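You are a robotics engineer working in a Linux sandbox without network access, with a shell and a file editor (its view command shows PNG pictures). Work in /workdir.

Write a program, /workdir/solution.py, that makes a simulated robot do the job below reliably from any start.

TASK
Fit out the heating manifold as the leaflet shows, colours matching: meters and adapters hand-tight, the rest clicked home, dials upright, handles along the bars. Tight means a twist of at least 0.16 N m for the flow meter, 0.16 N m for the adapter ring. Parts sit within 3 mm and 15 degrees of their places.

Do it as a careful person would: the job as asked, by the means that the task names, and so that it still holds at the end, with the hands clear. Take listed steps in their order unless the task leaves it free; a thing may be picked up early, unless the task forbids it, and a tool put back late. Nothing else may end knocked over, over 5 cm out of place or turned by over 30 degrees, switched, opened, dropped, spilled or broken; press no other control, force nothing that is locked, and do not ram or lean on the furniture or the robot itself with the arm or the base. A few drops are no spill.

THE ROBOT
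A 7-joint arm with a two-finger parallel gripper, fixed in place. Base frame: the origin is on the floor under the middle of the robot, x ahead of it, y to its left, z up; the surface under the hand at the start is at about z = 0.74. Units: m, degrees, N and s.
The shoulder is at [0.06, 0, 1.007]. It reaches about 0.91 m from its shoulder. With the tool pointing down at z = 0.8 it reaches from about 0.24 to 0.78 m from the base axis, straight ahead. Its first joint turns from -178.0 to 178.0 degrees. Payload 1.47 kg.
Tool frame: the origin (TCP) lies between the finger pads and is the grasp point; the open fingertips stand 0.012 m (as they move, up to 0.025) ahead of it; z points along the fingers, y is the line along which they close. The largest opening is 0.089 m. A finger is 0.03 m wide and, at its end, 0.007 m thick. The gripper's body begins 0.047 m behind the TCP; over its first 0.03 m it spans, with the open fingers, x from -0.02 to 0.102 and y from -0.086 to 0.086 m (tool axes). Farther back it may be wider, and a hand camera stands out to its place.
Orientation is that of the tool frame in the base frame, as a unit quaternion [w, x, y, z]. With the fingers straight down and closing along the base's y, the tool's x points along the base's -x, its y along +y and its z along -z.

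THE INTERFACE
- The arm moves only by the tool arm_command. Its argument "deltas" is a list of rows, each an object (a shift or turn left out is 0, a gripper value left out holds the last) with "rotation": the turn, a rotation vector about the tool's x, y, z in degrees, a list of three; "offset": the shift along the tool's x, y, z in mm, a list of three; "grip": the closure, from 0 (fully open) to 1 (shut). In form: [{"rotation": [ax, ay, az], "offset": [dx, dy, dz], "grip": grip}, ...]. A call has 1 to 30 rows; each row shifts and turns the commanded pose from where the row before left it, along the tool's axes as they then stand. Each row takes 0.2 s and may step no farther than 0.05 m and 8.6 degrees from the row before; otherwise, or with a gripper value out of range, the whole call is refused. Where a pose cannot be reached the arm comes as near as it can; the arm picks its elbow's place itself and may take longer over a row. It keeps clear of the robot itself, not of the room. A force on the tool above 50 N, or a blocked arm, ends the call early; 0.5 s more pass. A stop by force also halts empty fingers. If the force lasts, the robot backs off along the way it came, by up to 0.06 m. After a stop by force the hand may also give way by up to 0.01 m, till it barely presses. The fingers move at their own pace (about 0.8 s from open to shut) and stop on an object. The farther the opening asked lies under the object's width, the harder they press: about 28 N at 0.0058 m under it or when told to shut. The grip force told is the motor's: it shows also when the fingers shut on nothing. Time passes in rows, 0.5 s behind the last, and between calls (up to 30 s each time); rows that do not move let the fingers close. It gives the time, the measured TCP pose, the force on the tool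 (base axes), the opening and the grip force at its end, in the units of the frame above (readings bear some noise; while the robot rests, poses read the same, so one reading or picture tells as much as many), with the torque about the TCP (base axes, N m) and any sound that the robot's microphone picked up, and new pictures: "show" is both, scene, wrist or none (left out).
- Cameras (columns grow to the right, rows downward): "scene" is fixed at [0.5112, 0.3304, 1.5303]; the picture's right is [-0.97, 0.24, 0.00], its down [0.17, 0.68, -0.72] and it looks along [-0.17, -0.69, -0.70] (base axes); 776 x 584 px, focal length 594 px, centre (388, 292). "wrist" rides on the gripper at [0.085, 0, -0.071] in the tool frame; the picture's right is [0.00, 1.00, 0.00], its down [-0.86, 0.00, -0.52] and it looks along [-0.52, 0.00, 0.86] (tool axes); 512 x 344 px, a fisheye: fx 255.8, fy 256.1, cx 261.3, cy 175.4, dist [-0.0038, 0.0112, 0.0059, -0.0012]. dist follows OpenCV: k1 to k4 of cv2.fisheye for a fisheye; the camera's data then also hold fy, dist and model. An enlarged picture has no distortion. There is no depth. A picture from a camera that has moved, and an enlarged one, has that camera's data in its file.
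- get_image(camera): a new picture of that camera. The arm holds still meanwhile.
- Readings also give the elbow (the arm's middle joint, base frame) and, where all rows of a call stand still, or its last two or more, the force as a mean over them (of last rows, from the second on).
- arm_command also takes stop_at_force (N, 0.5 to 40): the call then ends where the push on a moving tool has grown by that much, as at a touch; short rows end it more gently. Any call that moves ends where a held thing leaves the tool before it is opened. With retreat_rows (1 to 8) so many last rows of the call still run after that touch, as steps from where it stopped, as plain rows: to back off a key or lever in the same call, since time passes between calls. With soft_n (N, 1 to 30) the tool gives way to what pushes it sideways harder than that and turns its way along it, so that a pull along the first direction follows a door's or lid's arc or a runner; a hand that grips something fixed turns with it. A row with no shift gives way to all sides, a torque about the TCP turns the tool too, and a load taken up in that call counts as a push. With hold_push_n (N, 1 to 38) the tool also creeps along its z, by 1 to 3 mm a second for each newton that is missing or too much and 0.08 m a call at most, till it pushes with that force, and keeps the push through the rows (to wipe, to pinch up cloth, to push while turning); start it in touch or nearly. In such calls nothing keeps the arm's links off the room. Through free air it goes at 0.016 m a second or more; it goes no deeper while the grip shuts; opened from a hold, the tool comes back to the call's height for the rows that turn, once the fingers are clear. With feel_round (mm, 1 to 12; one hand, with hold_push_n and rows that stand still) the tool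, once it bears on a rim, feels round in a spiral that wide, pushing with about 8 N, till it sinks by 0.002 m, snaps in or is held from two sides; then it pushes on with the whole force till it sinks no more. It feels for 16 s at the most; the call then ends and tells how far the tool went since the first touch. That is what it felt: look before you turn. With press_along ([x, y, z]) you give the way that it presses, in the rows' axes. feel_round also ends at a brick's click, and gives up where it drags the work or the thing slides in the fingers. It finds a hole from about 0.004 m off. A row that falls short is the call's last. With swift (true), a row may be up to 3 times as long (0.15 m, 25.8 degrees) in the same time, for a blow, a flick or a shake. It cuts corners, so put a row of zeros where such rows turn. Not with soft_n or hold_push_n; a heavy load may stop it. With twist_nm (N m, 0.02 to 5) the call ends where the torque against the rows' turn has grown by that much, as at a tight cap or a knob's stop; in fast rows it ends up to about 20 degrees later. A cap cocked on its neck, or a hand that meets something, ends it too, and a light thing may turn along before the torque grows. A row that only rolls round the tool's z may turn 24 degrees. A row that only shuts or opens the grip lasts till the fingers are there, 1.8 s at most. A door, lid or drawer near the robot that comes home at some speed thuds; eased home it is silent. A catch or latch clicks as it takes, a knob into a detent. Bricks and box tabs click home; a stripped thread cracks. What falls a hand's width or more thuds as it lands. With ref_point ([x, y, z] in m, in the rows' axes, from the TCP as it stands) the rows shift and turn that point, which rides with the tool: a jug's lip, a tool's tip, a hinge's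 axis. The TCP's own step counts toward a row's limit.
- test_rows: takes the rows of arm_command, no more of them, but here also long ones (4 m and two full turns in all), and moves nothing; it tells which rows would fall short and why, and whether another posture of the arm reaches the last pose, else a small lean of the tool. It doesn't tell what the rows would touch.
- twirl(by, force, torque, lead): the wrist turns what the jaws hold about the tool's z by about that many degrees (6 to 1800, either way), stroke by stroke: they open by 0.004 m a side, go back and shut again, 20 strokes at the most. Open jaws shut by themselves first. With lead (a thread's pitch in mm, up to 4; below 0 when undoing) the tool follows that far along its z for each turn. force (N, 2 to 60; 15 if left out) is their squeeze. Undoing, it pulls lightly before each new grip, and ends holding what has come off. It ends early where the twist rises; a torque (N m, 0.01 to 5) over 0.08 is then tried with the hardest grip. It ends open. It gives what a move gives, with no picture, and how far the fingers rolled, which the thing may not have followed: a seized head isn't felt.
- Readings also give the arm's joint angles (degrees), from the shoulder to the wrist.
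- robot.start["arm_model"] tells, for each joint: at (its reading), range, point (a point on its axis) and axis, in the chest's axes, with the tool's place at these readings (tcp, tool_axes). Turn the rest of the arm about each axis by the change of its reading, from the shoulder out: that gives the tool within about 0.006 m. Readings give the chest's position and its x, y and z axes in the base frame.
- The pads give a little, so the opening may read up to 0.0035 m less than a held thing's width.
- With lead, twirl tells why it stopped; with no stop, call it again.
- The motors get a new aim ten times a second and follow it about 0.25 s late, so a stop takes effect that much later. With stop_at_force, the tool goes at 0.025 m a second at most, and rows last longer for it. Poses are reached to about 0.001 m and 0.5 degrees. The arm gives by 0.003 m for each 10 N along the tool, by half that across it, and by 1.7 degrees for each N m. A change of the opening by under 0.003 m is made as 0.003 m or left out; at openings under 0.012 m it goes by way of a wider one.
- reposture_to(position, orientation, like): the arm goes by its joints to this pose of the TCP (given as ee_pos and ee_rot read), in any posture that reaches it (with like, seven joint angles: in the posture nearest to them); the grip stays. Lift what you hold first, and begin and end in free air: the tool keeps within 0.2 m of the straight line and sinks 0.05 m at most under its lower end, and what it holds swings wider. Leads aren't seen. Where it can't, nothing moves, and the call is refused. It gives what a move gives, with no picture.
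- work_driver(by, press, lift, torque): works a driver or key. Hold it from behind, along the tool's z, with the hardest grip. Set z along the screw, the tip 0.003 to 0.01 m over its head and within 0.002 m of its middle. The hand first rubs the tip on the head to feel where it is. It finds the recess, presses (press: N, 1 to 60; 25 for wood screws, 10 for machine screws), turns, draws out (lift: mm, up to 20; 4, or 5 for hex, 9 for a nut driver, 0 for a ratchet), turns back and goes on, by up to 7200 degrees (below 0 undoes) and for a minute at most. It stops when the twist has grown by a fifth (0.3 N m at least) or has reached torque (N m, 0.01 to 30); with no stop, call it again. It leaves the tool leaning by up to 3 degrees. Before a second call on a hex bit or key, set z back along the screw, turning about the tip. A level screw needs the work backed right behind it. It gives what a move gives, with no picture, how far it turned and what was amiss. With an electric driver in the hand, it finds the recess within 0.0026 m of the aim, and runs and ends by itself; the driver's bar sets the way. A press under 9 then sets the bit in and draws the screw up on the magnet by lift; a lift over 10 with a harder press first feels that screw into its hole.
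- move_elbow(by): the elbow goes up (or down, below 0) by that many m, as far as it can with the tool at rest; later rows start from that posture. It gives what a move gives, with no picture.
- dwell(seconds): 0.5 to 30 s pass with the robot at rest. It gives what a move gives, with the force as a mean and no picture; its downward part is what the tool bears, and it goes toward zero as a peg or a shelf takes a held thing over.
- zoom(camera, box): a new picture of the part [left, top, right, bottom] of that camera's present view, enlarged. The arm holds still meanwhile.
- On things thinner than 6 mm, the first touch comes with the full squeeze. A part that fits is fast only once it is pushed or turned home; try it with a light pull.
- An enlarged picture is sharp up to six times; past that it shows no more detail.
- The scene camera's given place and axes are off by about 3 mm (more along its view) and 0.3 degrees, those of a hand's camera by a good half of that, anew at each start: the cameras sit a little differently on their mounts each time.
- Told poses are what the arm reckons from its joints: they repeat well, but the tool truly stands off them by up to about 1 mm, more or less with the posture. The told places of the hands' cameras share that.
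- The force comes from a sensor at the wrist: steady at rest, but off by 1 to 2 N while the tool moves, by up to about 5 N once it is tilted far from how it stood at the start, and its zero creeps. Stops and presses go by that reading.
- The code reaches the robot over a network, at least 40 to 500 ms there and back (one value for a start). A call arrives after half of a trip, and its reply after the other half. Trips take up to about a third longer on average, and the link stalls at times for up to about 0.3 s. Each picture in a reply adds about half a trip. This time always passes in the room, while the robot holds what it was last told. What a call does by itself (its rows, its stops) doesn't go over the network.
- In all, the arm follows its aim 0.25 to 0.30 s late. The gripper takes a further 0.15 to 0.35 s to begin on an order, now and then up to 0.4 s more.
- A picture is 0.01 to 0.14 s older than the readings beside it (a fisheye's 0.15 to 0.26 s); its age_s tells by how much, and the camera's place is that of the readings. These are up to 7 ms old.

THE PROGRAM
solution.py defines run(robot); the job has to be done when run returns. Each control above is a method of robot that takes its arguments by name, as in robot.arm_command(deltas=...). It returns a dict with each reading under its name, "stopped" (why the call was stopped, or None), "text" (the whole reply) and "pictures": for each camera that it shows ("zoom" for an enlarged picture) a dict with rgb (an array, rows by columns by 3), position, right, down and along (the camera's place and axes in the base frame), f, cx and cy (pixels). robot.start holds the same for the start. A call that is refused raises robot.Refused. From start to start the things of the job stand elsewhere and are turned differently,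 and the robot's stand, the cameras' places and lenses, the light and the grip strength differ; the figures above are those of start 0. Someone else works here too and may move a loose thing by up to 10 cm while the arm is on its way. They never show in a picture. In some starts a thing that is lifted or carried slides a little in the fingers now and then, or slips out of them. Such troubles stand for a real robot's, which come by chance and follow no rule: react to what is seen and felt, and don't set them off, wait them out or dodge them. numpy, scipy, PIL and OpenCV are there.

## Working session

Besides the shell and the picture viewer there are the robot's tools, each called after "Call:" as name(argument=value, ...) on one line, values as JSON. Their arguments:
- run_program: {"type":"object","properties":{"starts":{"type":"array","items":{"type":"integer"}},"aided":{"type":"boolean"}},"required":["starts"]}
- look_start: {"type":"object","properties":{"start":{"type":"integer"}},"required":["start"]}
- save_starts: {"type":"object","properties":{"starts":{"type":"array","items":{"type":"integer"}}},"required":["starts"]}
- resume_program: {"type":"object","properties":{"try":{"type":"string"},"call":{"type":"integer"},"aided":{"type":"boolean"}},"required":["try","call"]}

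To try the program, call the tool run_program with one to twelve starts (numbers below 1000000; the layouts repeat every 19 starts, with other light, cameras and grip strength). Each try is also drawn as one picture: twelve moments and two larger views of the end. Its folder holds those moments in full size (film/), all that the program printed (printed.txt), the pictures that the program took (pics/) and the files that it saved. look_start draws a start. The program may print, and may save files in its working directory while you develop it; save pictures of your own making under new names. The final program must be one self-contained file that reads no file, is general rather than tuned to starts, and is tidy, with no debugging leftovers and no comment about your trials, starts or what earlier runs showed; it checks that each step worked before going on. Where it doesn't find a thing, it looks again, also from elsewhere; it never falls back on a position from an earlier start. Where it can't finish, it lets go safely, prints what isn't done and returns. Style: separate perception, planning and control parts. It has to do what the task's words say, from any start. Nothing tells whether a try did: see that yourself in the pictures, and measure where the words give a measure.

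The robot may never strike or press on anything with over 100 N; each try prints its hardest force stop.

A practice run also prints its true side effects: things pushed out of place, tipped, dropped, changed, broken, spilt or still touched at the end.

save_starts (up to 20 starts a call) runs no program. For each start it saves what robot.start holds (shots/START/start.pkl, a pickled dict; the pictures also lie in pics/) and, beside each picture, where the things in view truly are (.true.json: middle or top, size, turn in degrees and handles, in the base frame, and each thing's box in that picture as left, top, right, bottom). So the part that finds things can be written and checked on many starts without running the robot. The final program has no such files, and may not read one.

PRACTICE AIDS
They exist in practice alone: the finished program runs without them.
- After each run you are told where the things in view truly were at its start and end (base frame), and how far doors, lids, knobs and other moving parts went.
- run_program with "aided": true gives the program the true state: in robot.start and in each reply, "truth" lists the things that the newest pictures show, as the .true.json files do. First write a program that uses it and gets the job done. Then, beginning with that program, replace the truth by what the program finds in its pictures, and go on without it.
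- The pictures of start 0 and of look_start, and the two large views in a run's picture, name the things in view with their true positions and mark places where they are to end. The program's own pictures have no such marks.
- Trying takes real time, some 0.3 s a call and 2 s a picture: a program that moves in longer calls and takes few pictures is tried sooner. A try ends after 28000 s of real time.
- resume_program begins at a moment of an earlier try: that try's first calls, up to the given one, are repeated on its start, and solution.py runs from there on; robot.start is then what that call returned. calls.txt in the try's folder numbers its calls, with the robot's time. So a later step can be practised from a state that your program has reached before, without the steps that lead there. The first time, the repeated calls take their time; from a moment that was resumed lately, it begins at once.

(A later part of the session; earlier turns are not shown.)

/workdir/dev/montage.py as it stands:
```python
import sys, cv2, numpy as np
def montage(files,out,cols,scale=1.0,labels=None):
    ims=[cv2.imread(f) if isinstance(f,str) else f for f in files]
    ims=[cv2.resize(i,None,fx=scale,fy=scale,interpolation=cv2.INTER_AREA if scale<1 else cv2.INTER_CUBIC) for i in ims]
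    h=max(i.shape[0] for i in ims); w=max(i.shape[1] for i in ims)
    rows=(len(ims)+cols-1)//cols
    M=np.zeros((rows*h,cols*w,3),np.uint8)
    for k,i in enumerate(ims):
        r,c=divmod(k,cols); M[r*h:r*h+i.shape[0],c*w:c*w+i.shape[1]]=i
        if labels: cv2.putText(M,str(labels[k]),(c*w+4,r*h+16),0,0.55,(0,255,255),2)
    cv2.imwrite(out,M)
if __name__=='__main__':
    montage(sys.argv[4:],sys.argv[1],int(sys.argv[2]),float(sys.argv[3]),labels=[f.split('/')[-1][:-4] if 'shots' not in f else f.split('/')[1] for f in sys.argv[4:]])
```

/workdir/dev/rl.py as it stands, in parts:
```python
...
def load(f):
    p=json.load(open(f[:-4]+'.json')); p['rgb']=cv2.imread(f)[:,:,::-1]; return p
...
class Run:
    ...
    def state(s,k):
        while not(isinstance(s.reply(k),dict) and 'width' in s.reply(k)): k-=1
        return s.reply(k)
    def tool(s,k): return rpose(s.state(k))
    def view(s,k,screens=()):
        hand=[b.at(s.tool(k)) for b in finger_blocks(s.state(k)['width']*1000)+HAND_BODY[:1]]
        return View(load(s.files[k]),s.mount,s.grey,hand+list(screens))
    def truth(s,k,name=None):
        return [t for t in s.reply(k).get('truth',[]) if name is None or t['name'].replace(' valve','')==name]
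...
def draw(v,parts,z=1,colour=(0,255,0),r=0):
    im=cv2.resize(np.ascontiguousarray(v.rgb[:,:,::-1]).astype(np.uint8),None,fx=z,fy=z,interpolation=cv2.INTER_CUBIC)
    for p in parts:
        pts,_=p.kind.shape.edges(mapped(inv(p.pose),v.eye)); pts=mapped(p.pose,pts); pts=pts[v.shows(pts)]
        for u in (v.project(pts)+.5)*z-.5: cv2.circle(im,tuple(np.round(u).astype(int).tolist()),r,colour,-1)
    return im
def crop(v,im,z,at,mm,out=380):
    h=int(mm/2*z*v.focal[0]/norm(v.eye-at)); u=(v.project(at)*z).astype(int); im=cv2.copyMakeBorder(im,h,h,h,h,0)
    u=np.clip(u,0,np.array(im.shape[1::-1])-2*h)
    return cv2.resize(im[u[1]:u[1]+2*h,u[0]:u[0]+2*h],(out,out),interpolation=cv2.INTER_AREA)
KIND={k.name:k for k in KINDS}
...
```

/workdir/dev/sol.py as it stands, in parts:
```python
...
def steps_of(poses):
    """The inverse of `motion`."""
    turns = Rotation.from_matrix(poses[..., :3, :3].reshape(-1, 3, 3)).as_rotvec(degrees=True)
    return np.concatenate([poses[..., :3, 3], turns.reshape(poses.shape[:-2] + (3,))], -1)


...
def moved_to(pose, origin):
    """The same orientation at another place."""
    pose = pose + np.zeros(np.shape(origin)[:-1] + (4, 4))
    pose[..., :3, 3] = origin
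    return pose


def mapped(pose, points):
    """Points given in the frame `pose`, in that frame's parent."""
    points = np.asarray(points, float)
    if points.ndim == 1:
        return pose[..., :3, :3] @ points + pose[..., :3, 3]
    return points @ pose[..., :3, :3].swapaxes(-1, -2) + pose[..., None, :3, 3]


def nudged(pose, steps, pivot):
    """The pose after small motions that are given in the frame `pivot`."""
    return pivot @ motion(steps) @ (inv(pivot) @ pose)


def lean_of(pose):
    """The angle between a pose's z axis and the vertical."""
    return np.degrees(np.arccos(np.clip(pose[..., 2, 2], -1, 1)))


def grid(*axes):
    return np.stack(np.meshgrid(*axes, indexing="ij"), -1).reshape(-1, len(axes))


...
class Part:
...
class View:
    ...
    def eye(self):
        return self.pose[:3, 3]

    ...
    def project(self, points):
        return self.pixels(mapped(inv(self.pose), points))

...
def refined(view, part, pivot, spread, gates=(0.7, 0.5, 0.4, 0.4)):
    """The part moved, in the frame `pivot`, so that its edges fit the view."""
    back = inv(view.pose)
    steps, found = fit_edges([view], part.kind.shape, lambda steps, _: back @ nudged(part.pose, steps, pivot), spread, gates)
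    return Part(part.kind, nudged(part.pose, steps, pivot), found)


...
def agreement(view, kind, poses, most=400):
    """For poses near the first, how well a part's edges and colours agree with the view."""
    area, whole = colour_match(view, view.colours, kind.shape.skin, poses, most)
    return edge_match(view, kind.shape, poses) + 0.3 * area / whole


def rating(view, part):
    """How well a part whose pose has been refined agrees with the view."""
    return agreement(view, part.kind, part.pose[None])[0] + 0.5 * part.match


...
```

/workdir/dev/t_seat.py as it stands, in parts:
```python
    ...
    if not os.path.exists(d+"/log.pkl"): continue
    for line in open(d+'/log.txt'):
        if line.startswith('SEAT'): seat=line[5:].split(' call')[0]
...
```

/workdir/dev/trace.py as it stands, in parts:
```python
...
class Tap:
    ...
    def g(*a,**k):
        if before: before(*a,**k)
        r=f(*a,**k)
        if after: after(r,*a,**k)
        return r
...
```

View /workdir/view/m.png

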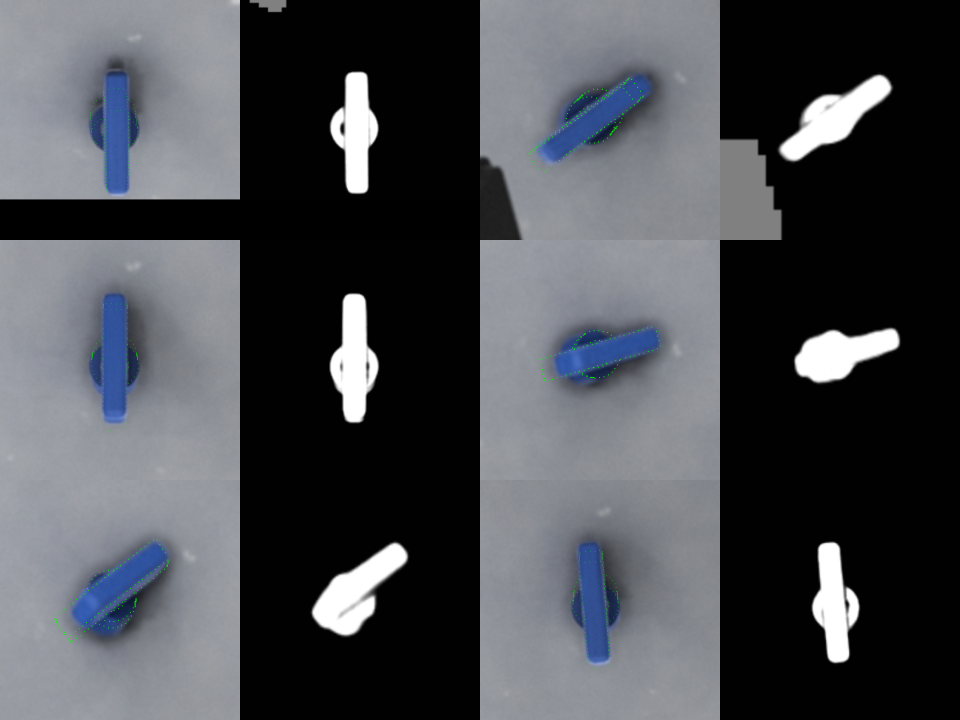

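```bash
cd /workdir/dev; export OMP_NUM_THREADS=1; cat trace.py | head -120; cat > t_held.py <<'E'
# t_held.py run:call ... crops round the TCP
from rl import *
ims=[]
for a in sys.argv[1:]:
    n,k=a.split(':'); R=Run(n); k=int(k); k=max(j for j in R.files if j<=k); v=R.view(k); at=mapped(R.tool(k),[0,0,25])
    im=crop(v,draw(v,[],2),2,at,110,300); cv2.putText(im,'%s #%d'%(n[4:],k),(5,18),0,0.6,(0,255,0),2); ims.append(im)
while len(ims)%4: ims.append(0*ims[0])
cv2.imwrite('/workdir/view/m.png',np.vstack([np.hstack(ims[i:i+4]) for i in range(0,len(ims),4)]))
E
python3 t_held.py 022_start50:1044 022_start50:1048 022_start50:1052 022_start50:1055 022_start50:947 022_start50:951 022_start50:955 022_start50:958
```

```text
# ---- development only: logs every call and step to log.txt / log.pkl
import pickle, time, traceback
np.set_printoptions(precision=1, suppress=True, linewidth=220)
class Tap:
    def __init__(s, robot):
        s.r=robot; s.start=robot.start; s.Refused=robot.Refused; s.calls=[]; s.f=open('log.txt','w'); s.truth=[]; s.fit=None; s.t=0; s.events=[]; s.now=[]; s.turned=0; s._print=print
    def say(s,*a): print(*a,file=s.f,flush=True)
    def local(s,p):
        b=s.fit and s.fit.bench
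        return mapped(inv(b.measured),np.array(p)*1000) if b and b.measured is not None else np.array(p)*1000
    def __getattr__(s,name):
        def call(**kw):
            try: r=getattr(s.r,name)(**kw)
            except s.Refused as e:
                s.calls.append((name,kw,str(e))); s.say('   REFUSED',name,e); raise
            s.calls.append((name,kw,{k:({c:{a:b for a,b in p.items() if a!='rgb'} for c,p in v.items()} if k=='pictures' else v) for k,v in r.items() if k!='text'}))
            s.t=r.get('time',s.t)
            s.now=r.get('truth') or []
            if r.get('pictures'): s.truth=r.get('truth') or []
            o={k:v for k,v in kw.items() if k not in('deltas','like','position','orientation','camera')}
            if 'deltas' in kw:
                o['n']=len(kw['deltas'])
                if 'grip' in kw['deltas'][0]: o['g']=round(89*(1-kw['deltas'][0]['grip']))
            if name in('zoom','get_image'): s.say('   #%d'%len(s.calls),name)
            else: s.say('   #%d t%.0f'%(len(s.calls),s.t),name[:7] if name!='arm_command' else '',' '.join('%s=%s'%(k[:5],v) for k,v in o.items()),s.local(r['ee_pos']),'F',np.array(r.get('mean force') or r['wrist_force']),'Mz',r['moment'][2],'w%.1f'%(r['width']*1000),'j7 %.0f'%r['joint angles'][6],r.get('heard') or '',(r['stopped'] or '')[:110])
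            return r
        return call
    def true(s,part,truth=None):
        c=[t for t in truth or s.truth if t['name'].replace(' valve','')==part.kind.name]
        if not c: return ''
        t=min(c,key=lambda t:norm(np.array(t['centre'])*1000-part.middle))
        return 'TRUE-est %s tilt %s yaw %s(est %.0f)'%((np.array(t['centre'])*1000-part.middle)@s.fit.bench.manifold[:3,:3],t['tilt'],t['yaw'],bearing(part.pose[:3,0]))
def _hook(owner,name,after,before=None):
    get=(lambda: owner[name]) if isinstance(owner,dict) else (lambda: getattr(owner,name)); f=get()
    def g(*a,**k):
        if before: before(*a,**k)
        r=f(*a,**k)
        if after: after(r,*a,**k)
        return r
    owner.__setitem__(name,g) if isinstance(owner,dict) else setattr(owner,name,g)
def _install(T):
    G=globals(); P=lambda p:'%s %s lean %.0f m%.2f'%(p.kind.name,T.local(p.middle/1000),lean_of(p.pose),p.match)
    _hook(Scout,'__init__',lambda r,s,*a:setattr(T,'fit',s))
    _hook(Fitter,'fit',None,lambda s,seat:T.say('SEAT',seat,'call',len(T.calls),'t',T.t))
    _hook(G,'spot_manifold',lambda r,*a:T.say('SPOT %.2f'%r[1]))
    _hook(G,'calibrate',lambda r,*a:T.say('CAL',np.round(steps_of(r[0]),2).tolist(),np.round(steps_of(r[1]),2).tolist(),'%.2f'%r[2]))
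    _hook(Scout,'read_leaflet',lambda r,s:T.say('ORDER',r))
    _hook(Scout,'survey',lambda r,s,*a,**k:T.say('SURVEY',len(s.bench.loose),'call',len(T.calls),'\n      '+'\n      '.join(P(p) for p in s.bench.loose)))
    _hook(Scout,'sight',lambda r,s,p:T.say('  sight',P(r),'moved %.1f'%norm(r.middle-p.middle),T.true(r)))
    _hook(Bench,'take_in',lambda r,s,v:T.events.append(('view',len(T.calls),[(p.kind.name,p.pose,p.match) for p in r],[(p.kind.name,p.pose,p.match) for p in s.loose],[q.filled for q in s.seats],s.leaflet,T.fit.held and (T.fit.held.carried.kind.name,T.fit.held.carried.pose))))
    _hook(Handler,'take',lambda r,s,*a:T.say('  took',s.held.hold,'tilt %.0f'%np.degrees(np.arcsin(s.held.tool[2,0])),'lean',s.held.lean,'cost %.1f'%s.held.cost,'open',s.held.opening,'call',len(T.calls)))
    _hook(Planner,'hindrance',lambda r,s,p:r and T.say('  HINDRANCE',P(r),'for',P(p)))
    _hook(Planner,'to_be_shut_in',lambda r,s,p:r and T.say('  SHUT IN',P(r)))
    def ih(r,v,p,pinch,tag):
        q=r or p
        T.say('  inhand',tag if r else '',steps_of(inv(pinch)@q.pose@inv(p.pose)@pinch) if r else '','m%.2f'%q.match,'lean %.0f'%lean_of(q.pose),T.true(q),'call',len(T.calls))
        T.events.append(('inhand',len(T.calls),p.kind.name,p.pose,q.pose,pinch,T.fit.arm.opening,tag))
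    _hook(G,'as_pinched',lambda r,*a:ih(r,*a,'first'))
    _hook(G,'as_slid',lambda r,*a:ih(r,*a,'SLID'))
    Scout.look_at_held.__defaults__=(G['as_slid'],)
    _hook(G,'refit_manifold',lambda r,v,m,*a:T.say('   refit',steps_of(inv(m)@r)[:3]))
    _hook(Fitter,'insert',lambda r,s,seat:T.say('  inserted %.1f over rest'%(s.held_height()-seat.rest),T.true(Part(seat.kind,s.arm.pose@s.held.carried.pose),T.now)))
    _hook(Arm,'feel_round',None,lambda s:T.say('  FEEL at %.1f'%T.fit.held_height()))
    _hook(Fitter,'wind_back',lambda r,s,seat,a,b,t:setattr(T,'turned',t))
    _hook(Fitter,'tighten',lambda r,s:T.say('  tighten',r,'turned %.0f'%T.turned,'Mz',s.arm.twist))
    _hook(Fitter,'push',lambda r,s,seat,f,c,k:T.say('  push',f[0],'clicked' if s.arm.clicks>c else 'NO CLICK','%.0f N'%T.calls[-1][2].get('mean force',[0,0,0])[2]))
    _hook(Fitter,'inspect',lambda r,s,seat:T.say('  INSPECT',r and (P(r),T.true(r)),'call',len(T.calls)))
    _hook(Arm,'reposture',None,lambda s,p,j:T.events.append(('repo',len(T.calls)+1,p,j,s.joints)))
    _hook(Setback,'__init__',lambda r,s,*a:T.say('SETBACK',*a,'call',len(T.calls)))
_run=run
def run(robot):
    T=Tap(robot); _install(T); t0=time.time(); G=globals(); said=[]
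    G['print']=lambda *a,**k:(T._print(*a,**k) if k else said.append(' '.join(map(str,a))))
    try: _run(T)
    except Exception: traceback.print_exc(limit=-3); T.say(traceback.format_exc())
    finally:
        F=T.fit; G['print']=T._print
        pickle.dump(dict(calls=T.calls,events=T.events,start={k:v for k,v in T.start.items()},manifold=F.bench.measured,mount=F.cameras.mount,grey=F.cameras.grey),open('log.pkl','wb'))
        print('done %d/%d, setbacks %d, cpu %.0f s'%(sum(s.done for s in F.bench.seats),len(F.bench.seats),sum('again' in s for s in said),time.process_time()))
```

View /workdir/view/m.png

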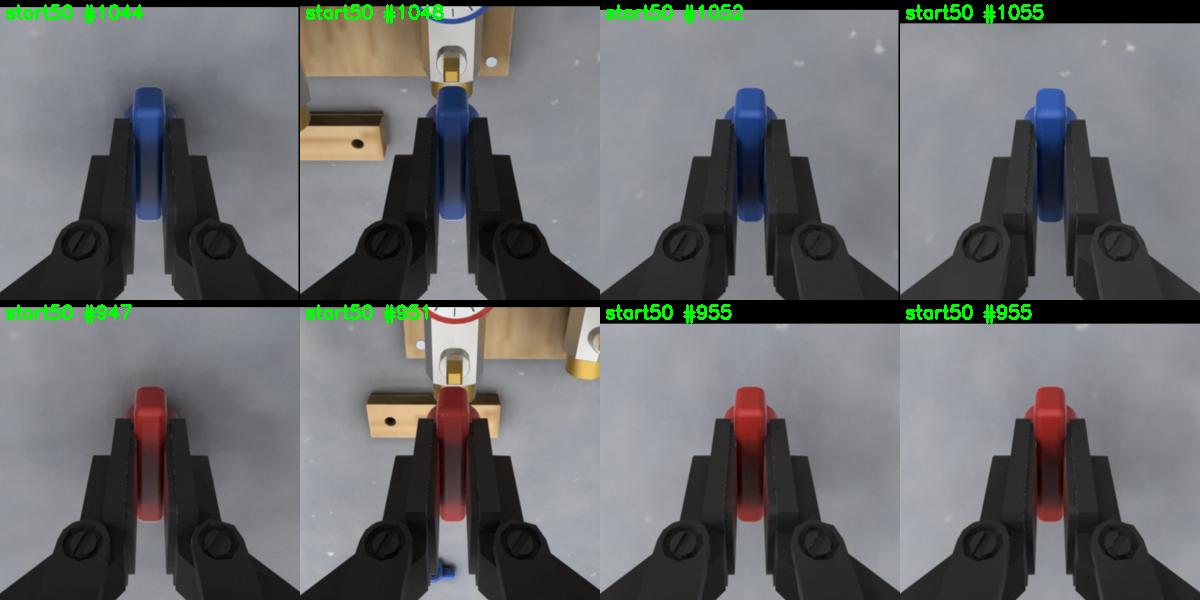

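```bash
cd /workdir/dev; export OMP_NUM_THREADS=1; ls ../runs | cut -c1-3 | uniq -c | tail -8; for r in ../runs/02[12]* ../runs/01[89]*; do grep -H "inhand SLID" $r/log.txt | sed 's/..\/runs\///; s/\/log.txt//' ; done | cut -c1-170 | awk '{print}' | wc -l;  for r in ../runs/022* ../runs/018*; do grep -H "inhand SLID" $r/log.txt | sed 's/..\/runs\///; s/\/log.txt//; s/  */ /g; s/inhand SLID//; s/yaw.*call/call/' ; done | cut -c1-130
```

```text
      4 014
      4 015
      1 016
      6 017
     12 018
     12 019
     12 021
     12 022
180
022_start50:  [-9.6 -0.1 -0.5 -0. 38.2 0. ] m0.35 lean 37 TRUE-est [ -6.3 7.7 -17.6] tilt 2 call 713
022_start50:  [-1.5 -0.1 13.8 -0.2 0.2 0. ] m0.90 lean 0 TRUE-est [1.7 0.2 1.2] tilt 0 call 758
022_start50:  [-5.5 0.1 4.7 0. -2.4 -0. ] m0.59 lean 3 TRUE-est [ 5.7 -1. 5.6] tilt 1 call 888
022_start50:  [ 4.8 0.2 -7.5 0.1 -32.3 0. ] m0.76 lean 32 TRUE-est [-0. 0.4 -8.8] tilt 0 call 951
022_start50:  [-4.9 -0.1 6.6 0.1 36. -0.2] m0.74 lean 31 TRUE-est [-0.3 0.7 -0.9] tilt 28 call 955
022_start50:  [ 1.1 -0.3 -0.5 0. 7.7 -0.2] m0.66 lean 105 call 1005
022_start50:  [ -0.3 -0. 1.6 0.1 -10.6 -0.2] m0.55 lean 8 call 1027
022_start50:  [ -6.9 0. 14.7 0. -39.6 0. ] m0.62 lean 40 call 1048
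022_start50:  [ 7.9 0.2 -8. 0.1 -39.5 -0.1] m0.45 lean 40 call 1052
022_start51:  [-0.5 -0.5 -0.7 -0.2 0.2 0. ] m0.91 lean 0 TRUE-est [-0.5 0.8 0.9] tilt 0 call 92
022_start51:  [-10.3 -0. 1.1 -0.1 -36.5 -0. ] m0.79 lean 36 TRUE-est [ 3.1 -0.4 1.1] tilt 41 call 243
022_start51:  [-5.4 0. -0.9 0. -5.2 0.1] m0.82 lean 6 TRUE-est [0.1 0.3 1.5] tilt 6 call 246
022_start52:  [ 0.5 -0. 0.3 0.2 -3.7 -0.7] m0.95 lean 100 TRUE-est [ 0.9 0.3 -0.2] tilt 100 call 222
022_start52:  [ 2. 0.4 0.4 -0.2 0.1 0.1] m0.94 lean 0 TRUE-est [0.9 1.4 0.3] tilt 0 call 266
022_start52:  [ 0.3 -1.1 0.2 -0.1 -0.2 -0. ] m0.79 lean 0 TRUE-est [ 0.8 -0.1 0.2] tilt 0 call 613
022_start52:  [ 1. 0.8 -1.1 0. -1.1 0.4] m0.75 lean 89 TRUE-est [ 0.3 1.2 -1. ] tilt 90 call 830
022_start52:  [-0.9 0.1 2.1 0. -3.1 -0.1] m0.73 lean 111 call 1046
022_start52:  [ 0.7 0.1 2.8 -0. 6.7 0. ] m0.59 lean 10 call 1067
022_start53:  [-0.7 -0.2 0.7 -0.1 2.2 0.4] m0.92 lean 5 TRUE-est [-1. -0.1 1.1] tilt 7 call 89
022_start53:  [ 0.8 0.5 0.6 0.1 -0.4 0. ] m0.80 lean 0 TRUE-est [-1.1 -0.4 -0. ] tilt 0 call 483
022_start54:  [-0.4 -1. 0.6 0. 0.5 0. ] m0.81 lean 97 TRUE-est [-0.3 -0.2 0.8] tilt 96 call 202
022_start54:  [-1.8 -0.6 1.1 0. -0.4 0.1] m0.89 lean 91 TRUE-est [ 0.8 -0.4 1.7] tilt 90 call 722
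022_start55:  [-0.4 0. -0.3 0.1 4.5 -0.1] m0.72 lean 105 call 965
022_start57:  [ 1. -0.7 0.1 0.1 -0.7 -0.3] m0.85 lean 1 TRUE-est [ 0.5 -0.4 0.2] tilt 1 call 70
022_start57:  [-1.4 -0.6 0.4 -0. 0.4 0. ] m0.85 lean 1 TRUE-est [ 0.3 -0.8 -0.4] tilt 1 call 238
022_start57:  [ 0.8 0.4 0.8 0.1 -0. 0.3] m0.88 lean 1 TRUE-est [ 0.6 -0.7 -0. ] tilt 1 call 241
022_start57:  [-0.7 -0.2 -2.1 -0. -0.8 0. ] m0.88 lean 1 TRUE-est [0.5 0.1 1. ] tilt 0 call 326
022_start57:  [-1. 0.3 13.7 -0.5 -0.1 -0. ] m0.75 lean 1 TRUE-est [ 0.1 -0.5 1.3] tilt 2 call 747
022_start58:  [-0.9 -0.1 1.2 0.1 -2.7 0.3] m0.87 lean 4 TRUE-est [ 0.5 0.4 -0.5] tilt 4 call 85
022_start58:  [-1.5 0.3 0. 0. -3.5 0. ] m0.92 lean 5 TRUE-est [ 0.6 -0.8 0.7] tilt 2 call 331
022_start58:  [-6.4 -0.1 15.1 0.1 0.3 0. ] m0.75 lean 0 TRUE-est [0.3 0.9 1.1] tilt 1 call 694
022_start58:  [-1. 0.1 2.9 -0. -0.1 -0. ] m0.91 lean 0 TRUE-est [-0.4 0. 0.7] tilt 0 call 825
022_start58:  [-1.9 0. 3.6 -0. 0.7 -0. ] m0.58 lean 9 call 949
022_start59:  [-1.5 -0.5 -0.1 -0. 0.1 -0. ] m0.95 lean 0 TRUE-est [ 0.2 -0.4 1. ] tilt 1 call 797
022_start59:  [ 0.4 -0.1 0.8 0. -12.2 -0.1] m0.64 lean 9 TRUE-est [0.7 1.9 1. ] tilt 3 call 929
022_start60:  [-0.3 -1. 0.2 -0.1 0. 0. ] m0.79 lean 0 TRUE-est [-0.1 0.6 0.2] tilt 0 call 386
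022_start60:  [-0.1 0.7 1.6 -0. 0. 0. ] m0.92 lean 0 TRUE-est [0.1 0.6 0.9] tilt 0 call 813
022_start60:  [ 0.7 -0.1 4.1 0. 7.5 -0. ] m0.63 lean 12 TRUE-est [-1.4 0.3 1.5] tilt 5 call 900
022_start60:  [ 1.3 0. 1.8 -0.1 8.3 0.1] m0.65 lean 12 call 946
022_start61:  [ 0.5 -0.2 -1.4 -0. 3.5 -0.2] m0.65 lean 108 TRUE-est [-0.8 0.1 -0.2] tilt 108 call 845
018_start0:  [-0.6 -0.6 1.2 0. -3.3 0.4] m0.88 lean 92 TRUE-est [-0.4 0.4 1.1] tilt 93 call 51
018_start1:  [ 0.5 -0.6 0.7 0. 0.8 -0.1] m0.82 lean 3 TRUE-est [0.6 0.2 0.6] tilt 2 call 69
018_start1:  [-0. 0.2 4.3 0.1 0.8 -0. ] m0.89 lean 1 TRUE-est [0.7 0.3 0.7] tilt 0 call 90
018_start1:  [-0.6 -0.5 1.8 0.1 0.1 0. ] m0.92 lean 0 TRUE-est [ 0.8 -0.3 0.7] tilt 0 call 179
018_start1:  [ 3.3 -0.3 -2.8 -0.1 -2.8 -0. ] m0.63 lean 3 TRUE-est [ 4.3 2.6 -2.9] tilt 0 call 244
018_start1:  [-3.6 -0.7 3.5 0.1 0.3 0.1] m0.91 lean 0 TRUE-est [ 1. -0.1 0.8] tilt 0 call 254
018_start1:  [-0.2 0.1 3.2 -0.1 -0.4 0. ] m0.81 lean 1 TRUE-est [ 0.3 -0.3 1.1] tilt 1 call 1484
018_start10:  [-0.3 -0.8 -4.8 -0.1 -0.1 -0. ] m0.80 lean 0 TRUE-est [0.2 0.1 0.2] tilt 0 call 421
018_start10:  [-4.5 -0. 8.5 -0.1 -2.2 0. ] m0.52 lean 2 TRUE-est [-4. 2.1 5.5] tilt 1 call 1267
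018_start10:  [ 4.5 -0.8 -4.6 -0.1 2.3 -0.2] m0.92 lean 2 TRUE-est [0.4 0.7 0.2] tilt 2 call 1271
018_start10:  [ 0.2 -0. 2.7 -0.1 4. 0.3] m0.66 lean 5 call 1405
018_start11:  [ 0.5 0.6 -5.7 0. -0.3 0.1] m0.80 lean 0 TRUE-est [-0.1 -0.3 0.7] tilt 0 call 391
018_start11:  [-0.6 -0.6 -2. -0. 0.1 0. ] m0.81 lean 14 TRUE-est [-0.2 0.1 0.5] tilt 14 call 395
018_start11:  [-0.7 -0.9 1.5 -0. -0.7 0.1] m0.72 lean 1 TRUE-est [0.5 1.1 1.9] tilt 0 call 578
018_start11:  [-2.5 0. 6.5 0. 5.6 -0. ] m0.73 lean 9 TRUE-est [-0.3 4.6 2.7] tilt 3 call 919
018_start11:  [ 2.6 -0.4 12.1 0.1 18.7 -0.4] m0.34 lean 108 call 966
018_start13:  [-2.4 0.2 1.7 0. 0.3 0.1] m1.00 lean 1 TRUE-est [ 0.8 -0.5 1.4] tilt 1 call 671
018_start14:  [ 3.3 0.2 -4.7 0.2 -3.8 0.1] m0.57 lean 4 TRUE-est [ 1.6 4.9 -4.5] tilt 0 call 88
018_start14:  [-4.2 0.6 5.4 0. 4.2 -0.1] m0.90 lean 4 TRUE-est [ 0. -0.7 0.8] tilt 4 call 92
018_start14:  [-1.2 -0.9 3.9 0. -0.1 0. ] m0.92 lean 0 TRUE-est [-0.3 -0.7 1.3] tilt 0 call 817
018_start14:  [-0.9 -0.6 3.8 0.1 0. 0. ] m0.92 lean 0 TRUE-est [ 0.1 -0.7 1.2] tilt 0 call 841
018_start15:  [-0.7 0.1 1.5 0.1 -0.9 -0.3] m0.85 lean 1 TRUE-est [ 0. 0.3 -0.4] tilt 1 call 78
018_start15:  [ 0.2 0.1 1.1 -0. -12.8 -0. ] m0.59 lean 120 call 905
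018_start16:  [ 0.9 0.1 -1.1 -0. -9.3 0.1] m0.67 lean 8 TRUE-est [-0.4 -0.5 0.9] tilt 2 call 862
018_start16:  [-0.1 0.1 2.1 0.1 6.5 -0.1] m0.65 lean 7 TRUE-est [0. 0.1 0.9] tilt 9 call 865
018_start16:  [ 0.5 -0. 0.9 0.1 -12.4 -0.4] m0.70 lean 10 call 926
018_start5:  [-0.8 0. 1.1 0. 2.1 -0.1] m0.78 lean 3 TRUE-est [0.5 0.7 0.2] tilt 4 call 195
018_start5:  [ 0.6 -0.1 2.6 0. -12.4 -0. ] m0.65 lean 9 call 895
018_start5:  [-3.2 -0.1 6.3 0. -4.5 -0. ] m0.79 lean 4 call 916
018_start7:  [-1.2 -0.7 0.1 0.1 0.3 0. ] m0.89 lean 0 TRUE-est [-0.8 0.6 1.1] tilt 0 call 86
018_start7:  [-1.7 -0.4 2.6 -0. -0.1 0. ] m0.96 lean 0 TRUE-est [-0.7 0.1 1.1] tilt 0 call 593
```

```bash
cd /workdir/dev; export OMP_NUM_THREADS=1; cat > t_slid.py <<'E'
# pairs of in-hand looks with the true change; `make` builds the cases
from rl import *
import random
def cases():
    out=[]; random.seed(1)
    for d in sorted(glob.glob('/workdir/runs/01[789]_*')+glob.glob('/workdir/runs/02[1-9]_*')):
        if not os.path.exists(d+'/log.pkl'): continue
        n=os.path.basename(d); R=Run(n); prev=None
        def true(k,name,pose):
            c=R.truth(k,name); mid=Part(KIND[name],pose).middle
            c=[t for t in c if norm(np.array(t['centre'])*1000-mid)<35]
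            if not c: return None
            t=min(c,key=lambda t:norm(np.array(t['centre'])*1000-mid)); return np.array(t['centre'])*1000,t['tilt']
        first=None
        for e in R.L['events']:
            if e[0]!='inhand': continue
            _,k,name,p,q,pinch,opening,tag=e
            if tag=='first': first=e; ok=True; continue
            if first is None or first[2]!=name: continue
            k0=first[1]; steady=R.tool(k)@inv(R.tool(k0))@first[4]; slid=not np.allclose(p,q)
            a,b=true(k0,name,first[4]),true(k,name,steady); lab=None
            if a and b: lab=(mapped(inv(R.tool(k)),b[0])-mapped(inv(R.tool(k0)),a[0]),(b[1]-lean_of(steady))-(a[1]-lean_of(first[4])))
            moved=lab and (norm(lab[0])>2 or abs(lab[1])>5)
            if slid or moved or random.random()<(0.5 if 'handle' in name else 0.1):
                hold=mapped(inv(p),pinch[:3,3])
                out.append(dict(run=n,k0=k0,k=k,name=name,ref=first[4],steady=steady,pinch=moved_to(R.tool(k),mapped(steady,hold)),lab=lab,true=b,was=slid))
    return out
if __name__=='__main__' and sys.argv[1:]==['make']:
    c=cases(); pickle.dump(c,open('slid.pkl','wb')); print(len(c),sum(x['lab'] is None for x in c),sum(bool(x['lab']) and (norm(x['lab'][0])>2 or abs(x['lab'][1])>5) for x in c))
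E
time python3 t_slid.py make
```

```text
Traceback (most recent call last):
  File "/workdir/dev/t_slid.py", line 29, in <module>
    c=cases(); pickle.dump(c,open('slid.pkl','wb')); print(len(c),sum(x['lab'] is None for x in c),sum(bool(x['lab']) and (norm(x['lab'][0])>2 or abs(x['lab'][1])>5) for x in c))
  File "/workdir/dev/t_slid.py", line 17, in cases
    _,k,name,p,q,pinch,opening,tag=e
    ^^^^^^^^^^^^^^^^^^^^^^^^^^^^^^
ValueError: not enough values to unpack (expected 8, got 7)

real	0m0.667s
user	0m0.530s
sys	0m0.056s
```

```bash
cd /workdir/dev; export OMP_NUM_THREADS=1; sed -i 's/01\[789\]_/01[89]_/' t_slid.py; time python3 t_slid.py make; cat slip.py
```

```text
530 98 99
# ---- development only: opens the fingers now and then during a carry, to practise recoveries
SLIP_CHANCE=0.14; SEAT_CHANCE=0.22; MOST=8; MINUTES=65
class Enough(BaseException): pass
_run2=run
def run(robot):
    rng=np.random.default_rng(int(abs(robot.start['pictures']['scene']['position'][0])*1e6)%100000); st=dict(left=None,n=0); t0=time.time()
    go,command,touch=Scout.go,Arm.command,Arm.touch
    def go2(s,goal,opening=None):
        if s.arm.robot.t>60*MINUTES and not s.held: raise Enough
        if s.held and st['n']<MOST and rng.random()<SLIP_CHANCE:
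            st['left']=int(rng.random()**1.5*(4+norm((goal-s.arm.pose)[:3,3])/17))
        try: return go(s,goal,opening)
        finally: st['left']=None
    def drop(s,rows,k):
        st['n']+=1; rows=[{"offset":q[:3],"rotation":q[3:]} for q in np.array(list(rows)+[np.zeros(6)]*2,float).tolist()]
        rows[k]['grip']=float(np.clip(1-(s.opening+14)/89,0,1))
        s.robot.say('FAKE SLIP call',len(s.robot.calls)+1)
        s.note(s.robot.arm_command(deltas=rows)); command(s,s.PAUSE,0)
        return 'the held thing left the tool (practice)'
    def command2(s,steps,opening=None,**o):
        k=st['left']
        if k is None or o: return command(s,steps,opening,**o)
        if k>=len(steps): st['left']-=len(steps); return command(s,steps,opening)
        st['left']=None
        if k>24: command(s,steps[:k-20]); steps=steps[k-20:]; k=20
        return drop(s,steps[:k+4],k)
    def touch2(s,goal,stride,force):
        if sys._getframe(1).f_code.co_name=='insert' and stride==4 and st['n']<MOST and rng.random()<SEAT_CHANCE:
            s.slide(shift(*rng.normal(size=2)*1.0,-rng.uniform(0,26))@s.pose); raise Setback(drop(s,s.PAUSE,0))
        return touch(s,goal,stride,force)
    Scout.go,Arm.command,Arm.touch=go2,command2,touch2
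    try: _run2(robot)
    except Enough: print('time cap')
import sys
real	0m5.591s
user	0m5.295s
sys	0m0.190s
```

```bash
cd /workdir/dev; export OMP_NUM_THREADS=1; cat > t_slid2.py <<'E'
from rl import *
from multiprocessing import Pool
from functools import lru_cache
C=pickle.load(open('slid.pkl','rb'))
@lru_cache(maxsize=1)
def run_(n): return Run(n)
def feats(c):
    R=run_(c['run']); v0,v=R.view(c['k0']),R.view(c['k']); kind=KIND[c['name']]; part=Part(kind,c['steady']); pinch=c['pinch']
    slides = grid(np.arange(-9, 9.1, 1.5), [0], np.arange(-9, 15.1, 1.5), [0], [0], [0])
    slides = slides[np.argsort(norm(slides, axis=1))]
    guesses = []
    for swing in np.arange(-48, 49, 4):
        poses = nudged(part.pose, slides + swing * np.eye(6)[4], pinch)
        scores = agreement(v, kind, poses) - 0.002 * norm(slides, axis=1) - 0.0005 * abs(swing)
        guesses.append((scores.max(), Part(kind, poses[scores.argmax()])))
    guesses = [guess for _, guess in sorted(guesses, key=lambda guess: -guess[0])[:4]]
    gs=[refined(v, guess, pinch, [1.5, 0.3, 1.5, 0.3, 3, 0.5]) for guess in guesses]
    slid = max(gs, key=partial(rating, v))
    tight=[0.2, 0.2, 0.2, 0.15, 0.2, 0.3]
    steady = refined(v, part, pinch, tight)
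    before, after = (v.project(mapped(guess.pose, kind.extremes)) for guess in (part, slid))
    way = norm(after - before, axis=1).max() * norm(part.middle - v.eye) / v.focal[0]
    back=R.tool(c['k0'])@inv(R.tool(c['k']))
    r0=lambda p: rating(v0,refined(v0,Part(kind,back@p.pose),back@pinch,tight))
    return dict(c,slid=slid.pose,gs=[(g.pose,g.match) for g in gs],way=way,r_slid=rating(v,slid),r_steady=rating(v,steady),r0_slid=r0(slid),r0_steady=r0(part))
if __name__=='__main__':
    with Pool(2) as p: F=p.map(feats,C,20)
    pickle.dump(F,open('slid2.pkl','wb'))
E
time python3 t_slid2.py
```

```text
real	2m30.339s
user	4m40.172s
sys	0m5.823s
```

```bash
cd /workdir/dev; export OMP_NUM_THREADS=1; cat > t_slid3.py <<'E'
from rl import *
F=pickle.load(open('slid2.pkl','rb'))
def err(c,pose):
    p=Part(KIND[c['name']],pose); return norm(c['true'][0]-p.middle),abs(c['true'][1]-lean_of(pose))
def bad(e): return e[0]+e[1]/3
if __name__=='__main__':
  rows=[]
  for c in F:
    f1=c['r_slid']-c['r_steady']; f2=c['r0_slid']-c['r0_steady']; f3=c['r0_steady']-c['r_steady']
    says=c['way']>1.2 and f1>0.08+0.1/c['way']
    es,e0=(err(c,c['slid']),err(c,c['steady'])) if c['true'] else ((np.nan,np.nan),)*2
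    cls='nolab' if not c['true'] else 'worse' if bad(es)>bad(e0)+1 else 'better' if bad(es)<bad(e0)-1 else 'same'
    rows.append((cls,says,c['run'][:3]+c['run'][9:],c['k'],c['name'],c['way'],f1,f2,f3,e0,es,c['lab']))
  from collections import Counter
  print(Counter((r[0],r[1]) for r in rows))
  for cls,says in (('worse',True),('better',False),('better',True),('nolab',True)):
    print(cls,says)
    for r in [r for r in rows if r[:2]==(cls,says)][:(22 if (cls,says)==('better',True) else 40)]:
        print('  %s #%d %s way %.1f f1 %.2f f2 %.2f f3 %.2f'%r[2:9],np.array(r[9]),np.array(r[10]),'' if not r[11] else 'd %.1f %.0f'%(norm(r[11][0]),r[11][1]))
E
python3 t_slid3.py | cut -c1-120
```

```text
Counter({('same', np.False_): 167, ('better', np.True_): 84, ('worse', np.False_): 84, ('nolab', np.False_): 55, ('same'
worse True
  0181 #244 flow meter way 1.5 f1 0.17 f2 -0.47 f3 0.41 [2.  0.2] [5.8 2.6] d 1.2 -1
  0181 #254 flow meter way 3.6 f1 0.37 f2 -0.25 f3 0.53 [1.2 3. ] [4.2 2.8] d 0.5 -4
  01811 #578 adapter ring way 1.5 f1 0.19 f2 -0.08 f3 0.24 [1.1 0.1] [2.3 0.9] d 1.3 -0
  01811 #919 red handle way 4.4 f1 0.40 f2 -0.40 f3 0.45 [1.  0.5] [5.4 6.1] d 0.6 -0
  01814 #88 flow meter way 3.4 f1 0.18 f2 -0.36 f3 0.57 [1.2 0.1] [6.9 3.9] d 0.8 -0
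  01816 #862 red handle way 2.1 f1 0.16 f2 -0.12 f3 0.13 [1.2 0.2] [1.1 5.5] d 0.8 0
  01918 #613 adapter ring way 1.2 f1 0.16 f2 -0.09 f3 0.19 [0.6 0.2] [1.8 1. ] d 0.8 -0
  01918 #972 red handle way 12.1 f1 0.15 f2 -0.35 f3 0.63 [ 3.8 19.2] [10.3 17.6] d 1.9 -19
  01918 #975 red handle way 10.5 f1 0.19 f2 -0.41 f3 0.59 [ 4.1 16.4] [12.7 18.3] d 2.3 -16
  01920 #896 red handle way 3.8 f1 0.18 f2 0.04 f3 0.06 [1.8 0.1] [ 1.2 12.4] d 1.0 0
  01925 #122 flow meter way 2.9 f1 0.18 f2 -0.34 f3 0.27 [1.5 0.3] [3.5 0.8] d 1.5 -0
  01925 #126 flow meter way 4.4 f1 0.25 f2 -0.67 f3 0.50 [3.2 2. ] [6.  1.5] d 2.3 2
  01925 #1099 red handle way 2.4 f1 0.14 f2 -0.12 f3 0.16 [1.1 0.6] [1.9 1.2] d 2.0 0
  01927 #1068 red handle way 3.1 f1 0.20 f2 -0.38 f3 0.22 [0.7 0.2] [3.6 2. ] d 1.8 -0
  01927 #1071 red handle way 2.7 f1 0.26 f2 -0.11 f3 0.29 [1.4 0.6] [3.4 3.7] d 2.5 1
  01928 #921 red handle way 1.2 f1 0.17 f2 -0.05 f3 0.24 [0.4 0.7] [3. 0.] d 0.8 -0
  01936 #454 locking collar way 13.0 f1 0.29 f2 -0.01 f3 -0.61 [  2.8 133.9] [  2.7 146.4] d 1.1 -46
  01936 #1212 locking collar way 9.9 f1 0.12 f2 -0.27 f3 0.19 [  1.4 137.6] [  2.3 146.1] d 0.6 -42
  01936 #3268 red handle way 2.0 f1 0.14 f2 -0.01 f3 0.09 [1.1 0.1] [0.9 3.9] d 0.6 0
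  02138 #91 flow meter way 14.8 f1 0.26 f2 -0.43 f3 0.64 [0.7 0.2] [ 4.2 11.2] d 1.3 -0
  02138 #153 flow meter way 2.2 f1 0.26 f2 -0.39 f3 0.68 [0.5 0.1] [6.6 4.8] d 1.4 0
  02138 #251 flow meter way 4.2 f1 0.13 f2 -0.36 f3 0.47 [1.3 0.4] [7.5 2.9] d 0.7 -0
  02140 #1143 red handle way 2.5 f1 0.34 f2 -0.31 f3 0.20 [1.1 0.1] [1.8 5.5] d 1.0 -0
  02143 #964 red handle way 7.6 f1 0.18 f2 -0.04 f3 0.15 [ 2.7 15.5] [ 4.7 14.9] d 0.7 -1
  02143 #967 red handle way 6.3 f1 0.23 f2 -0.03 f3 0.17 [ 2.4 15.3] [ 4.4 15.5] d 0.8 -0
  02146 #230 flow meter way 4.7 f1 0.12 f2 -0.42 f3 0.38 [1.  0.2] [8.4 4.9] d 0.7 -0
  02146 #262 flow meter way 7.7 f1 0.20 f2 -0.48 f3 0.49 [0.8 0. ] [10.3 15.9] d 0.7 -0
  02146 #1206 red handle way 3.3 f1 0.14 f2 -0.26 f3 0.05 [1.6 0.1] [4.2 0.8] d 1.2 0
  02147 #716 adapter ring way 1.5 f1 0.27 f2 -0.28 f3 0.16 [0.3 0.2] [1.4 0.4] d 0.8 -0
  02149 #918 red thermometer way 1.7 f1 0.21 f2 -0.30 f3 0.41 [1.5 1.7] [5.5 0.5] d 0.4 1
  02149 #1042 red handle way 1.4 f1 0.16 f2 0.09 f3 0.04 [0.7 0.9] [3.2 0.7] d 0.8 -0
  02250 #888 blue thermometer way 2.0 f1 0.25 f2 -0.40 f3 0.51 [1.  0.5] [7.3 1.5] d 2.0 1
  02250 #951 red handle way 16.3 f1 0.15 f2 -0.05 f3 0.08 [0.5 0.4] [ 8.8 32.2] d 0.8 -1
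  02252 #266 flow meter way 2.1 f1 0.49 f2 -0.39 f3 0.54 [0.6 0.2] [1.7 0.1] d 1.1 -0
  02258 #694 purple actuator way 13.3 f1 0.38 f2 -0.70 f3 1.01 [32.5  0.4] [39.1 19.8] d 32.7 1
  02259 #929 red handle way 3.0 f1 0.19 f2 -0.15 f3 0.22 [0.7 0.1] [2.3 6.3] d 0.6 0
  02259 #932 red handle way 3.7 f1 0.12 f2 -0.17 f3 0.16 [0.4 0.1] [2.1 9.2] d 1.2 -0
  02260 #900 red handle way 4.7 f1 0.64 f2 -0.63 f3 0.58 [2.1 0. ] [2.1 7.5] d 2.8 0
  02260 #904 red handle way 4.4 f1 0.66 f2 -0.80 f3 0.64 [2.1 0.2] [2.2 4.1] d 2.8 -0
better False
  0180 #378 locking collar way 0.8 f1 0.01 f2 -0.00 f3 -0.01 [1.3 0.3] [0.2 0.5] d 0.7 -0
  0187 #227 flow meter way 1.3 f1 -0.01 f2 -0.11 f3 -0.16 [1.6 0.1] [0.6 0. ] d 1.3 -0
  01918 #981 red handle way 1.7 f1 0.07 f2 -0.00 f3 0.51 [ 3.4 16.4] [ 1.4 17. ] d 1.4 -16
  01925 #345 locking collar way 9.6 f1 0.06 f2 -0.08 f3 0.07 [  1.9 179.6] [  3.  150.2] d 0.4 -0
  01925 #430 locking collar way 10.2 f1 0.08 f2 -0.24 f3 0.06 [  1.7 179.5] [  7.6 151.3] d 1.4 -0
  01936 #951 locking collar way 11.3 f1 -0.05 f2 -0.17 f3 -0.06 [  0.7 178.5] [  3.7 149.3] d 0.2 -2
  01936 #997 locking collar way 7.9 f1 0.02 f2 -0.07 f3 0.05 [  1.4 177.5] [  2.6 153.2] d 0.6 -3
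better True
  0180 #51 flow meter way 1.9 f1 0.15 f2 -0.09 f3 0.14 [1.5 2.7] [1.2 0.6] d 1.3 0
  0181 #90 flow meter way 5.8 f1 0.46 f2 -0.33 f3 0.46 [3.7 0.2] [1.1 0.8] d 4.2 -0
  0181 #94 flow meter way 5.3 f1 0.50 f2 -0.39 f3 0.45 [3.6 0.8] [0.9 0.2] d 4.1 -1
  0181 #1487 purple actuator way 3.0 f1 0.42 f2 -0.41 f3 0.48 [2. 1.] [1.  0.5] d 2.2 -1
  01810 #421 adapter ring way 4.8 f1 0.71 f2 -0.67 f3 0.79 [5.2 0.1] [0.3 0.3] d 4.5 -0
  01810 #425 adapter ring way 4.4 f1 0.64 f2 -0.60 f3 0.74 [4.8 0.4] [0.9 0.2] d 4.1 -0
  01810 #1267 red thermometer way 4.4 f1 0.44 f2 -0.67 f3 0.70 [3.1 0.7] [1.8 1.1] d 3.5 1
  01810 #1271 red thermometer way 3.5 f1 0.77 f2 -0.70 f3 0.75 [3.8 0.2] [1.1 0.6] d 4.2 -0
  01810 #1274 red thermometer way 3.5 f1 0.72 f2 -0.64 f3 0.69 [3.5 0.6] [0.7 0.7] d 3.8 -1
  01811 #391 adapter ring way 4.9 f1 0.72 f2 -0.67 f3 0.83 [6.4 0.2] [1.  0.7] d 6.0 -0
  01811 #395 adapter ring way 7.2 f1 0.65 f2 -0.70 f3 0.69 [8.2 0. ] [0.5 0.1] d 7.6 0
  01811 #398 adapter ring way 7.7 f1 0.61 f2 -0.66 f3 0.64 [8.3 0.3] [0.5 0.2] d 7.6 0
  01814 #817 air vent way 3.9 f1 0.67 f2 -0.69 f3 0.64 [3.1 0.1] [1.5 0.2] d 2.8 -0
  01814 #841 red thermometer way 3.0 f1 0.65 f2 -0.56 f3 0.69 [2.8 0.4] [1.5 0.6] d 2.9 -0
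  01814 #844 red thermometer way 2.9 f1 0.66 f2 -0.55 f3 0.70 [3.4 0.4] [0.9 0.3] d 3.5 -0
  01815 #78 flow meter way 1.7 f1 0.33 f2 -0.20 f3 0.19 [1.8 0.1] [0.5 0.3] d 1.5 -0
  0185 #195 flow meter way 1.9 f1 0.24 f2 -0.16 f3 0.17 [1.5 3.4] [0.9 1.3] d 1.2 3
  01918 #463 locking collar way 10.1 f1 0.63 f2 0.55 f3 0.02 [ 9.2 18.5] [1.1 0.1] d 0.7 -1
  01918 #467 locking collar way 10.3 f1 0.67 f2 0.57 f3 0.06 [ 8.8 12.1] [1.2 0.5] d 0.4 -8
  01918 #985 red handle way 1.9 f1 0.16 f2 -0.02 f3 0.49 [ 3.3 18. ] [ 1.3 18.2] d 1.8 -18
  01918 #989 red handle way 2.2 f1 0.29 f2 -0.14 f3 0.50 [ 3.3 18.3] [ 2.2 18.1] d 2.0 -18
  01920 #154 flow meter way 1.7 f1 0.42 f2 -0.23 f3 0.37 [1.8 0.2] [0.8 0.2] d 2.6 -0
nolab True
  01810 #1405 blue handle way 2.9 f1 0.14 f2 -0.08 f3 0.08 [nan nan] [nan nan] 
  01811 #966 blue handle way 17.4 f1 0.39 f2 -0.27 f3 0.28 [nan nan] [nan nan] 
  01811 #970 blue handle way 17.9 f1 0.32 f2 -0.25 f3 0.22 [nan nan] [nan nan] 
  01815 #905 blue handle way 3.0 f1 0.12 f2 -0.02 f3 0.12 [nan nan] [nan nan] 
  01816 #926 blue handle way 3.2 f1 0.17 f2 -0.08 f3 0.18 [nan nan] [nan nan] 
  01816 #929 blue handle way 3.3 f1 0.17 f2 -0.01 f3 0.11 [nan nan] [nan nan] 
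  0185 #895 blue handle way 4.7 f1 0.66 f2 -0.72 f3 0.78 [nan nan] [nan nan] 
  0185 #898 blue handle way 4.1 f1 0.61 f2 -0.55 f3 0.64 [nan nan] [nan nan] 
  0185 #916 blue handle way 3.2 f1 0.23 f2 -0.08 f3 0.15 [nan nan] [nan nan] 
  01925 #1148 blue handle way 3.0 f1 0.18 f2 -0.09 f3 0.12 [nan nan] [nan nan] 
  01925 #1151 blue handle way 2.4 f1 0.20 f2 -0.10 f3 0.11 [nan nan] [nan nan] 
  01925 #1169 blue handle way 2.9 f1 0.14 f2 -0.35 f3 0.18 [nan nan] [nan nan] 
  01925 #1172 blue handle way 3.3 f1 0.17 f2 -0.19 f3 0.24 [nan nan] [nan nan] 
  01926 #938 blue handle way 2.9 f1 0.18 f2 -0.18 f3 0.22 [nan nan] [nan nan] 
  01926 #941 blue handle way 2.4 f1 0.14 f2 -0.15 f3 0.23 [nan nan] [nan nan] 
  01926 #960 blue handle way 5.5 f1 0.11 f2 0.05 f3 0.02 [nan nan] [nan nan] 
  01928 #946 blue handle way 2.6 f1 0.24 f2 0.07 f3 0.11 [nan nan] [nan nan] 
  01936 #2522 locking collar way 5.6 f1 0.53 f2 -0.50 f3 0.53 [nan nan] [nan nan] 
  01936 #2778 locking collar way 8.7 f1 0.12 f2 0.00 f3 0.08 [nan nan] [nan nan] 
  01936 #2782 locking collar way 1.4 f1 0.28 f2 -0.16 f3 0.24 [nan nan] [nan nan] 
  01936 #2923 locking collar way 10.6 f1 0.14 f2 -0.06 f3 0.15 [nan nan] [nan nan] 
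  01936 #2927 locking collar way 9.9 f1 0.17 f2 -0.26 f3 0.18 [nan nan] [nan nan] 
  01936 #2968 locking collar way 9.5 f1 0.11 f2 -0.07 f3 0.06 [nan nan] [nan nan] 
  02139 #1355 blue handle way 3.4 f1 0.19 f2 -0.21 f3 0.19 [nan nan] [nan nan] 
  02140 #1203 blue handle way 1.9 f1 0.19 f2 -0.03 f3 0.13 [nan nan] [nan nan] 
  02140 #1206 blue handle way 1.5 f1 0.19 f2 -0.02 f3 0.12 [nan nan] [nan nan] 
  02141 #1187 blue handle way 3.6 f1 0.44 f2 -0.31 f3 0.39 [nan nan] [nan nan] 
  02142 #1236 blue handle way 2.1 f1 0.22 f2 -0.26 f3 0.14 [nan nan] [nan nan] 
  02145 #1256 blue handle way 10.6 f1 0.17 f2 0.01 f3 0.14 [nan nan] [nan nan] 
  02146 #1250 blue handle way 1.4 f1 0.16 f2 -0.10 f3 0.08 [nan nan] [nan nan] 
  02146 #1253 blue handle way 2.9 f1 0.20 f2 -0.20 f3 0.10 [nan nan] [nan nan] 
  02149 #1067 blue handle way 12.2 f1 0.18 f2 0.09 f3 0.09 [nan nan] [nan nan] 
  02250 #1005 blue handle way 1.9 f1 0.14 f2 0.00 f3 0.03 [nan nan] [nan nan] 
  02250 #1027 blue handle way 2.8 f1 0.19 f2 -0.10 f3 0.15 [nan nan] [nan nan] 
  02250 #1048 blue handle way 11.5 f1 0.24 f2 -0.37 f3 0.42 [nan nan] [nan nan] 
  02252 #1046 blue handle way 1.6 f1 0.14 f2 -0.12 f3 0.07 [nan nan] [nan nan] 
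  02252 #1049 blue handle way 3.3 f1 0.14 f2 -0.17 f3 0.07 [nan nan] [nan nan] 
  02252 #1067 blue handle way 3.6 f1 0.41 f2 -0.09 f3 0.44 [nan nan] [nan nan] 
  02252 #1070 blue handle way 4.4 f1 0.38 f2 -0.35 f3 0.32 [nan nan] [nan nan] 
  02255 #965 blue handle way 1.5 f1 0.26 f2 -0.10 f3 0.15 [nan nan] [nan nan] 
```

```bash
cd /workdir/dev; export OMP_NUM_THREADS=1; cat > t_slid4.py <<'E'
from rl import *
F=pickle.load(open('slid2.pkl','rb')); ims=[]
for a in sys.argv[1:]:
    n,k=a.split(':'); c=[c for c in F if c['run']==n and c['k']==int(k)][0]; R=Run(n); kind=KIND[c['name']]
    v0,v=R.view(c['k0']),R.view(c['k']); p0,p=Part(kind,c['ref']),Part(kind,c['steady'])
    print(a,'w',R.state(c['k0'])['width'],R.state(c['k'])['width'],'lab',c['lab'],'slid',steps_of(inv(c['pinch'])@c['slid']@inv(c['steady'])@c['pinch']))
    ims+=[crop(v0,draw(v0,[p0],3),3,p0.middle,75,400),crop(v,draw(v,[p],3),3,p.middle,75,400),crop(v,draw(v,[Part(kind,c['slid'])],3,(0,255,255)),3,p.middle,75,400)]
cv2.imwrite('/workdir/view/m.png',np.vstack([np.hstack(ims[i:i+3]) for i in range(0,len(ims),3)]))
E
python3 t_slid4.py 018_start14:88 021_start38:153 022_start50:888
```

```text
018_start14:88 w 0.026 0.0255 lab (array([-0.1,  0.6,  0.6]), np.float64(-0.022002762108185706)) slid [ 3.3  0.2 -4.7  0.2 -3.8  0.1]
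021_start38:153 w 0.026 0.0256 lab (array([ 0.9, -0.5,  1. ]), np.float64(0.013076430320772617)) slid [ 3.7  0.3 -3.9  0.2 -4.7  0.1]
022_start50:888 w 0.0372 0.0372 lab (array([ 1.4, -1.1, -0.8]), np.float64(0.5253993321094286)) slid [-5.   0.1  4.3  0.  -2.  -0. ]
```

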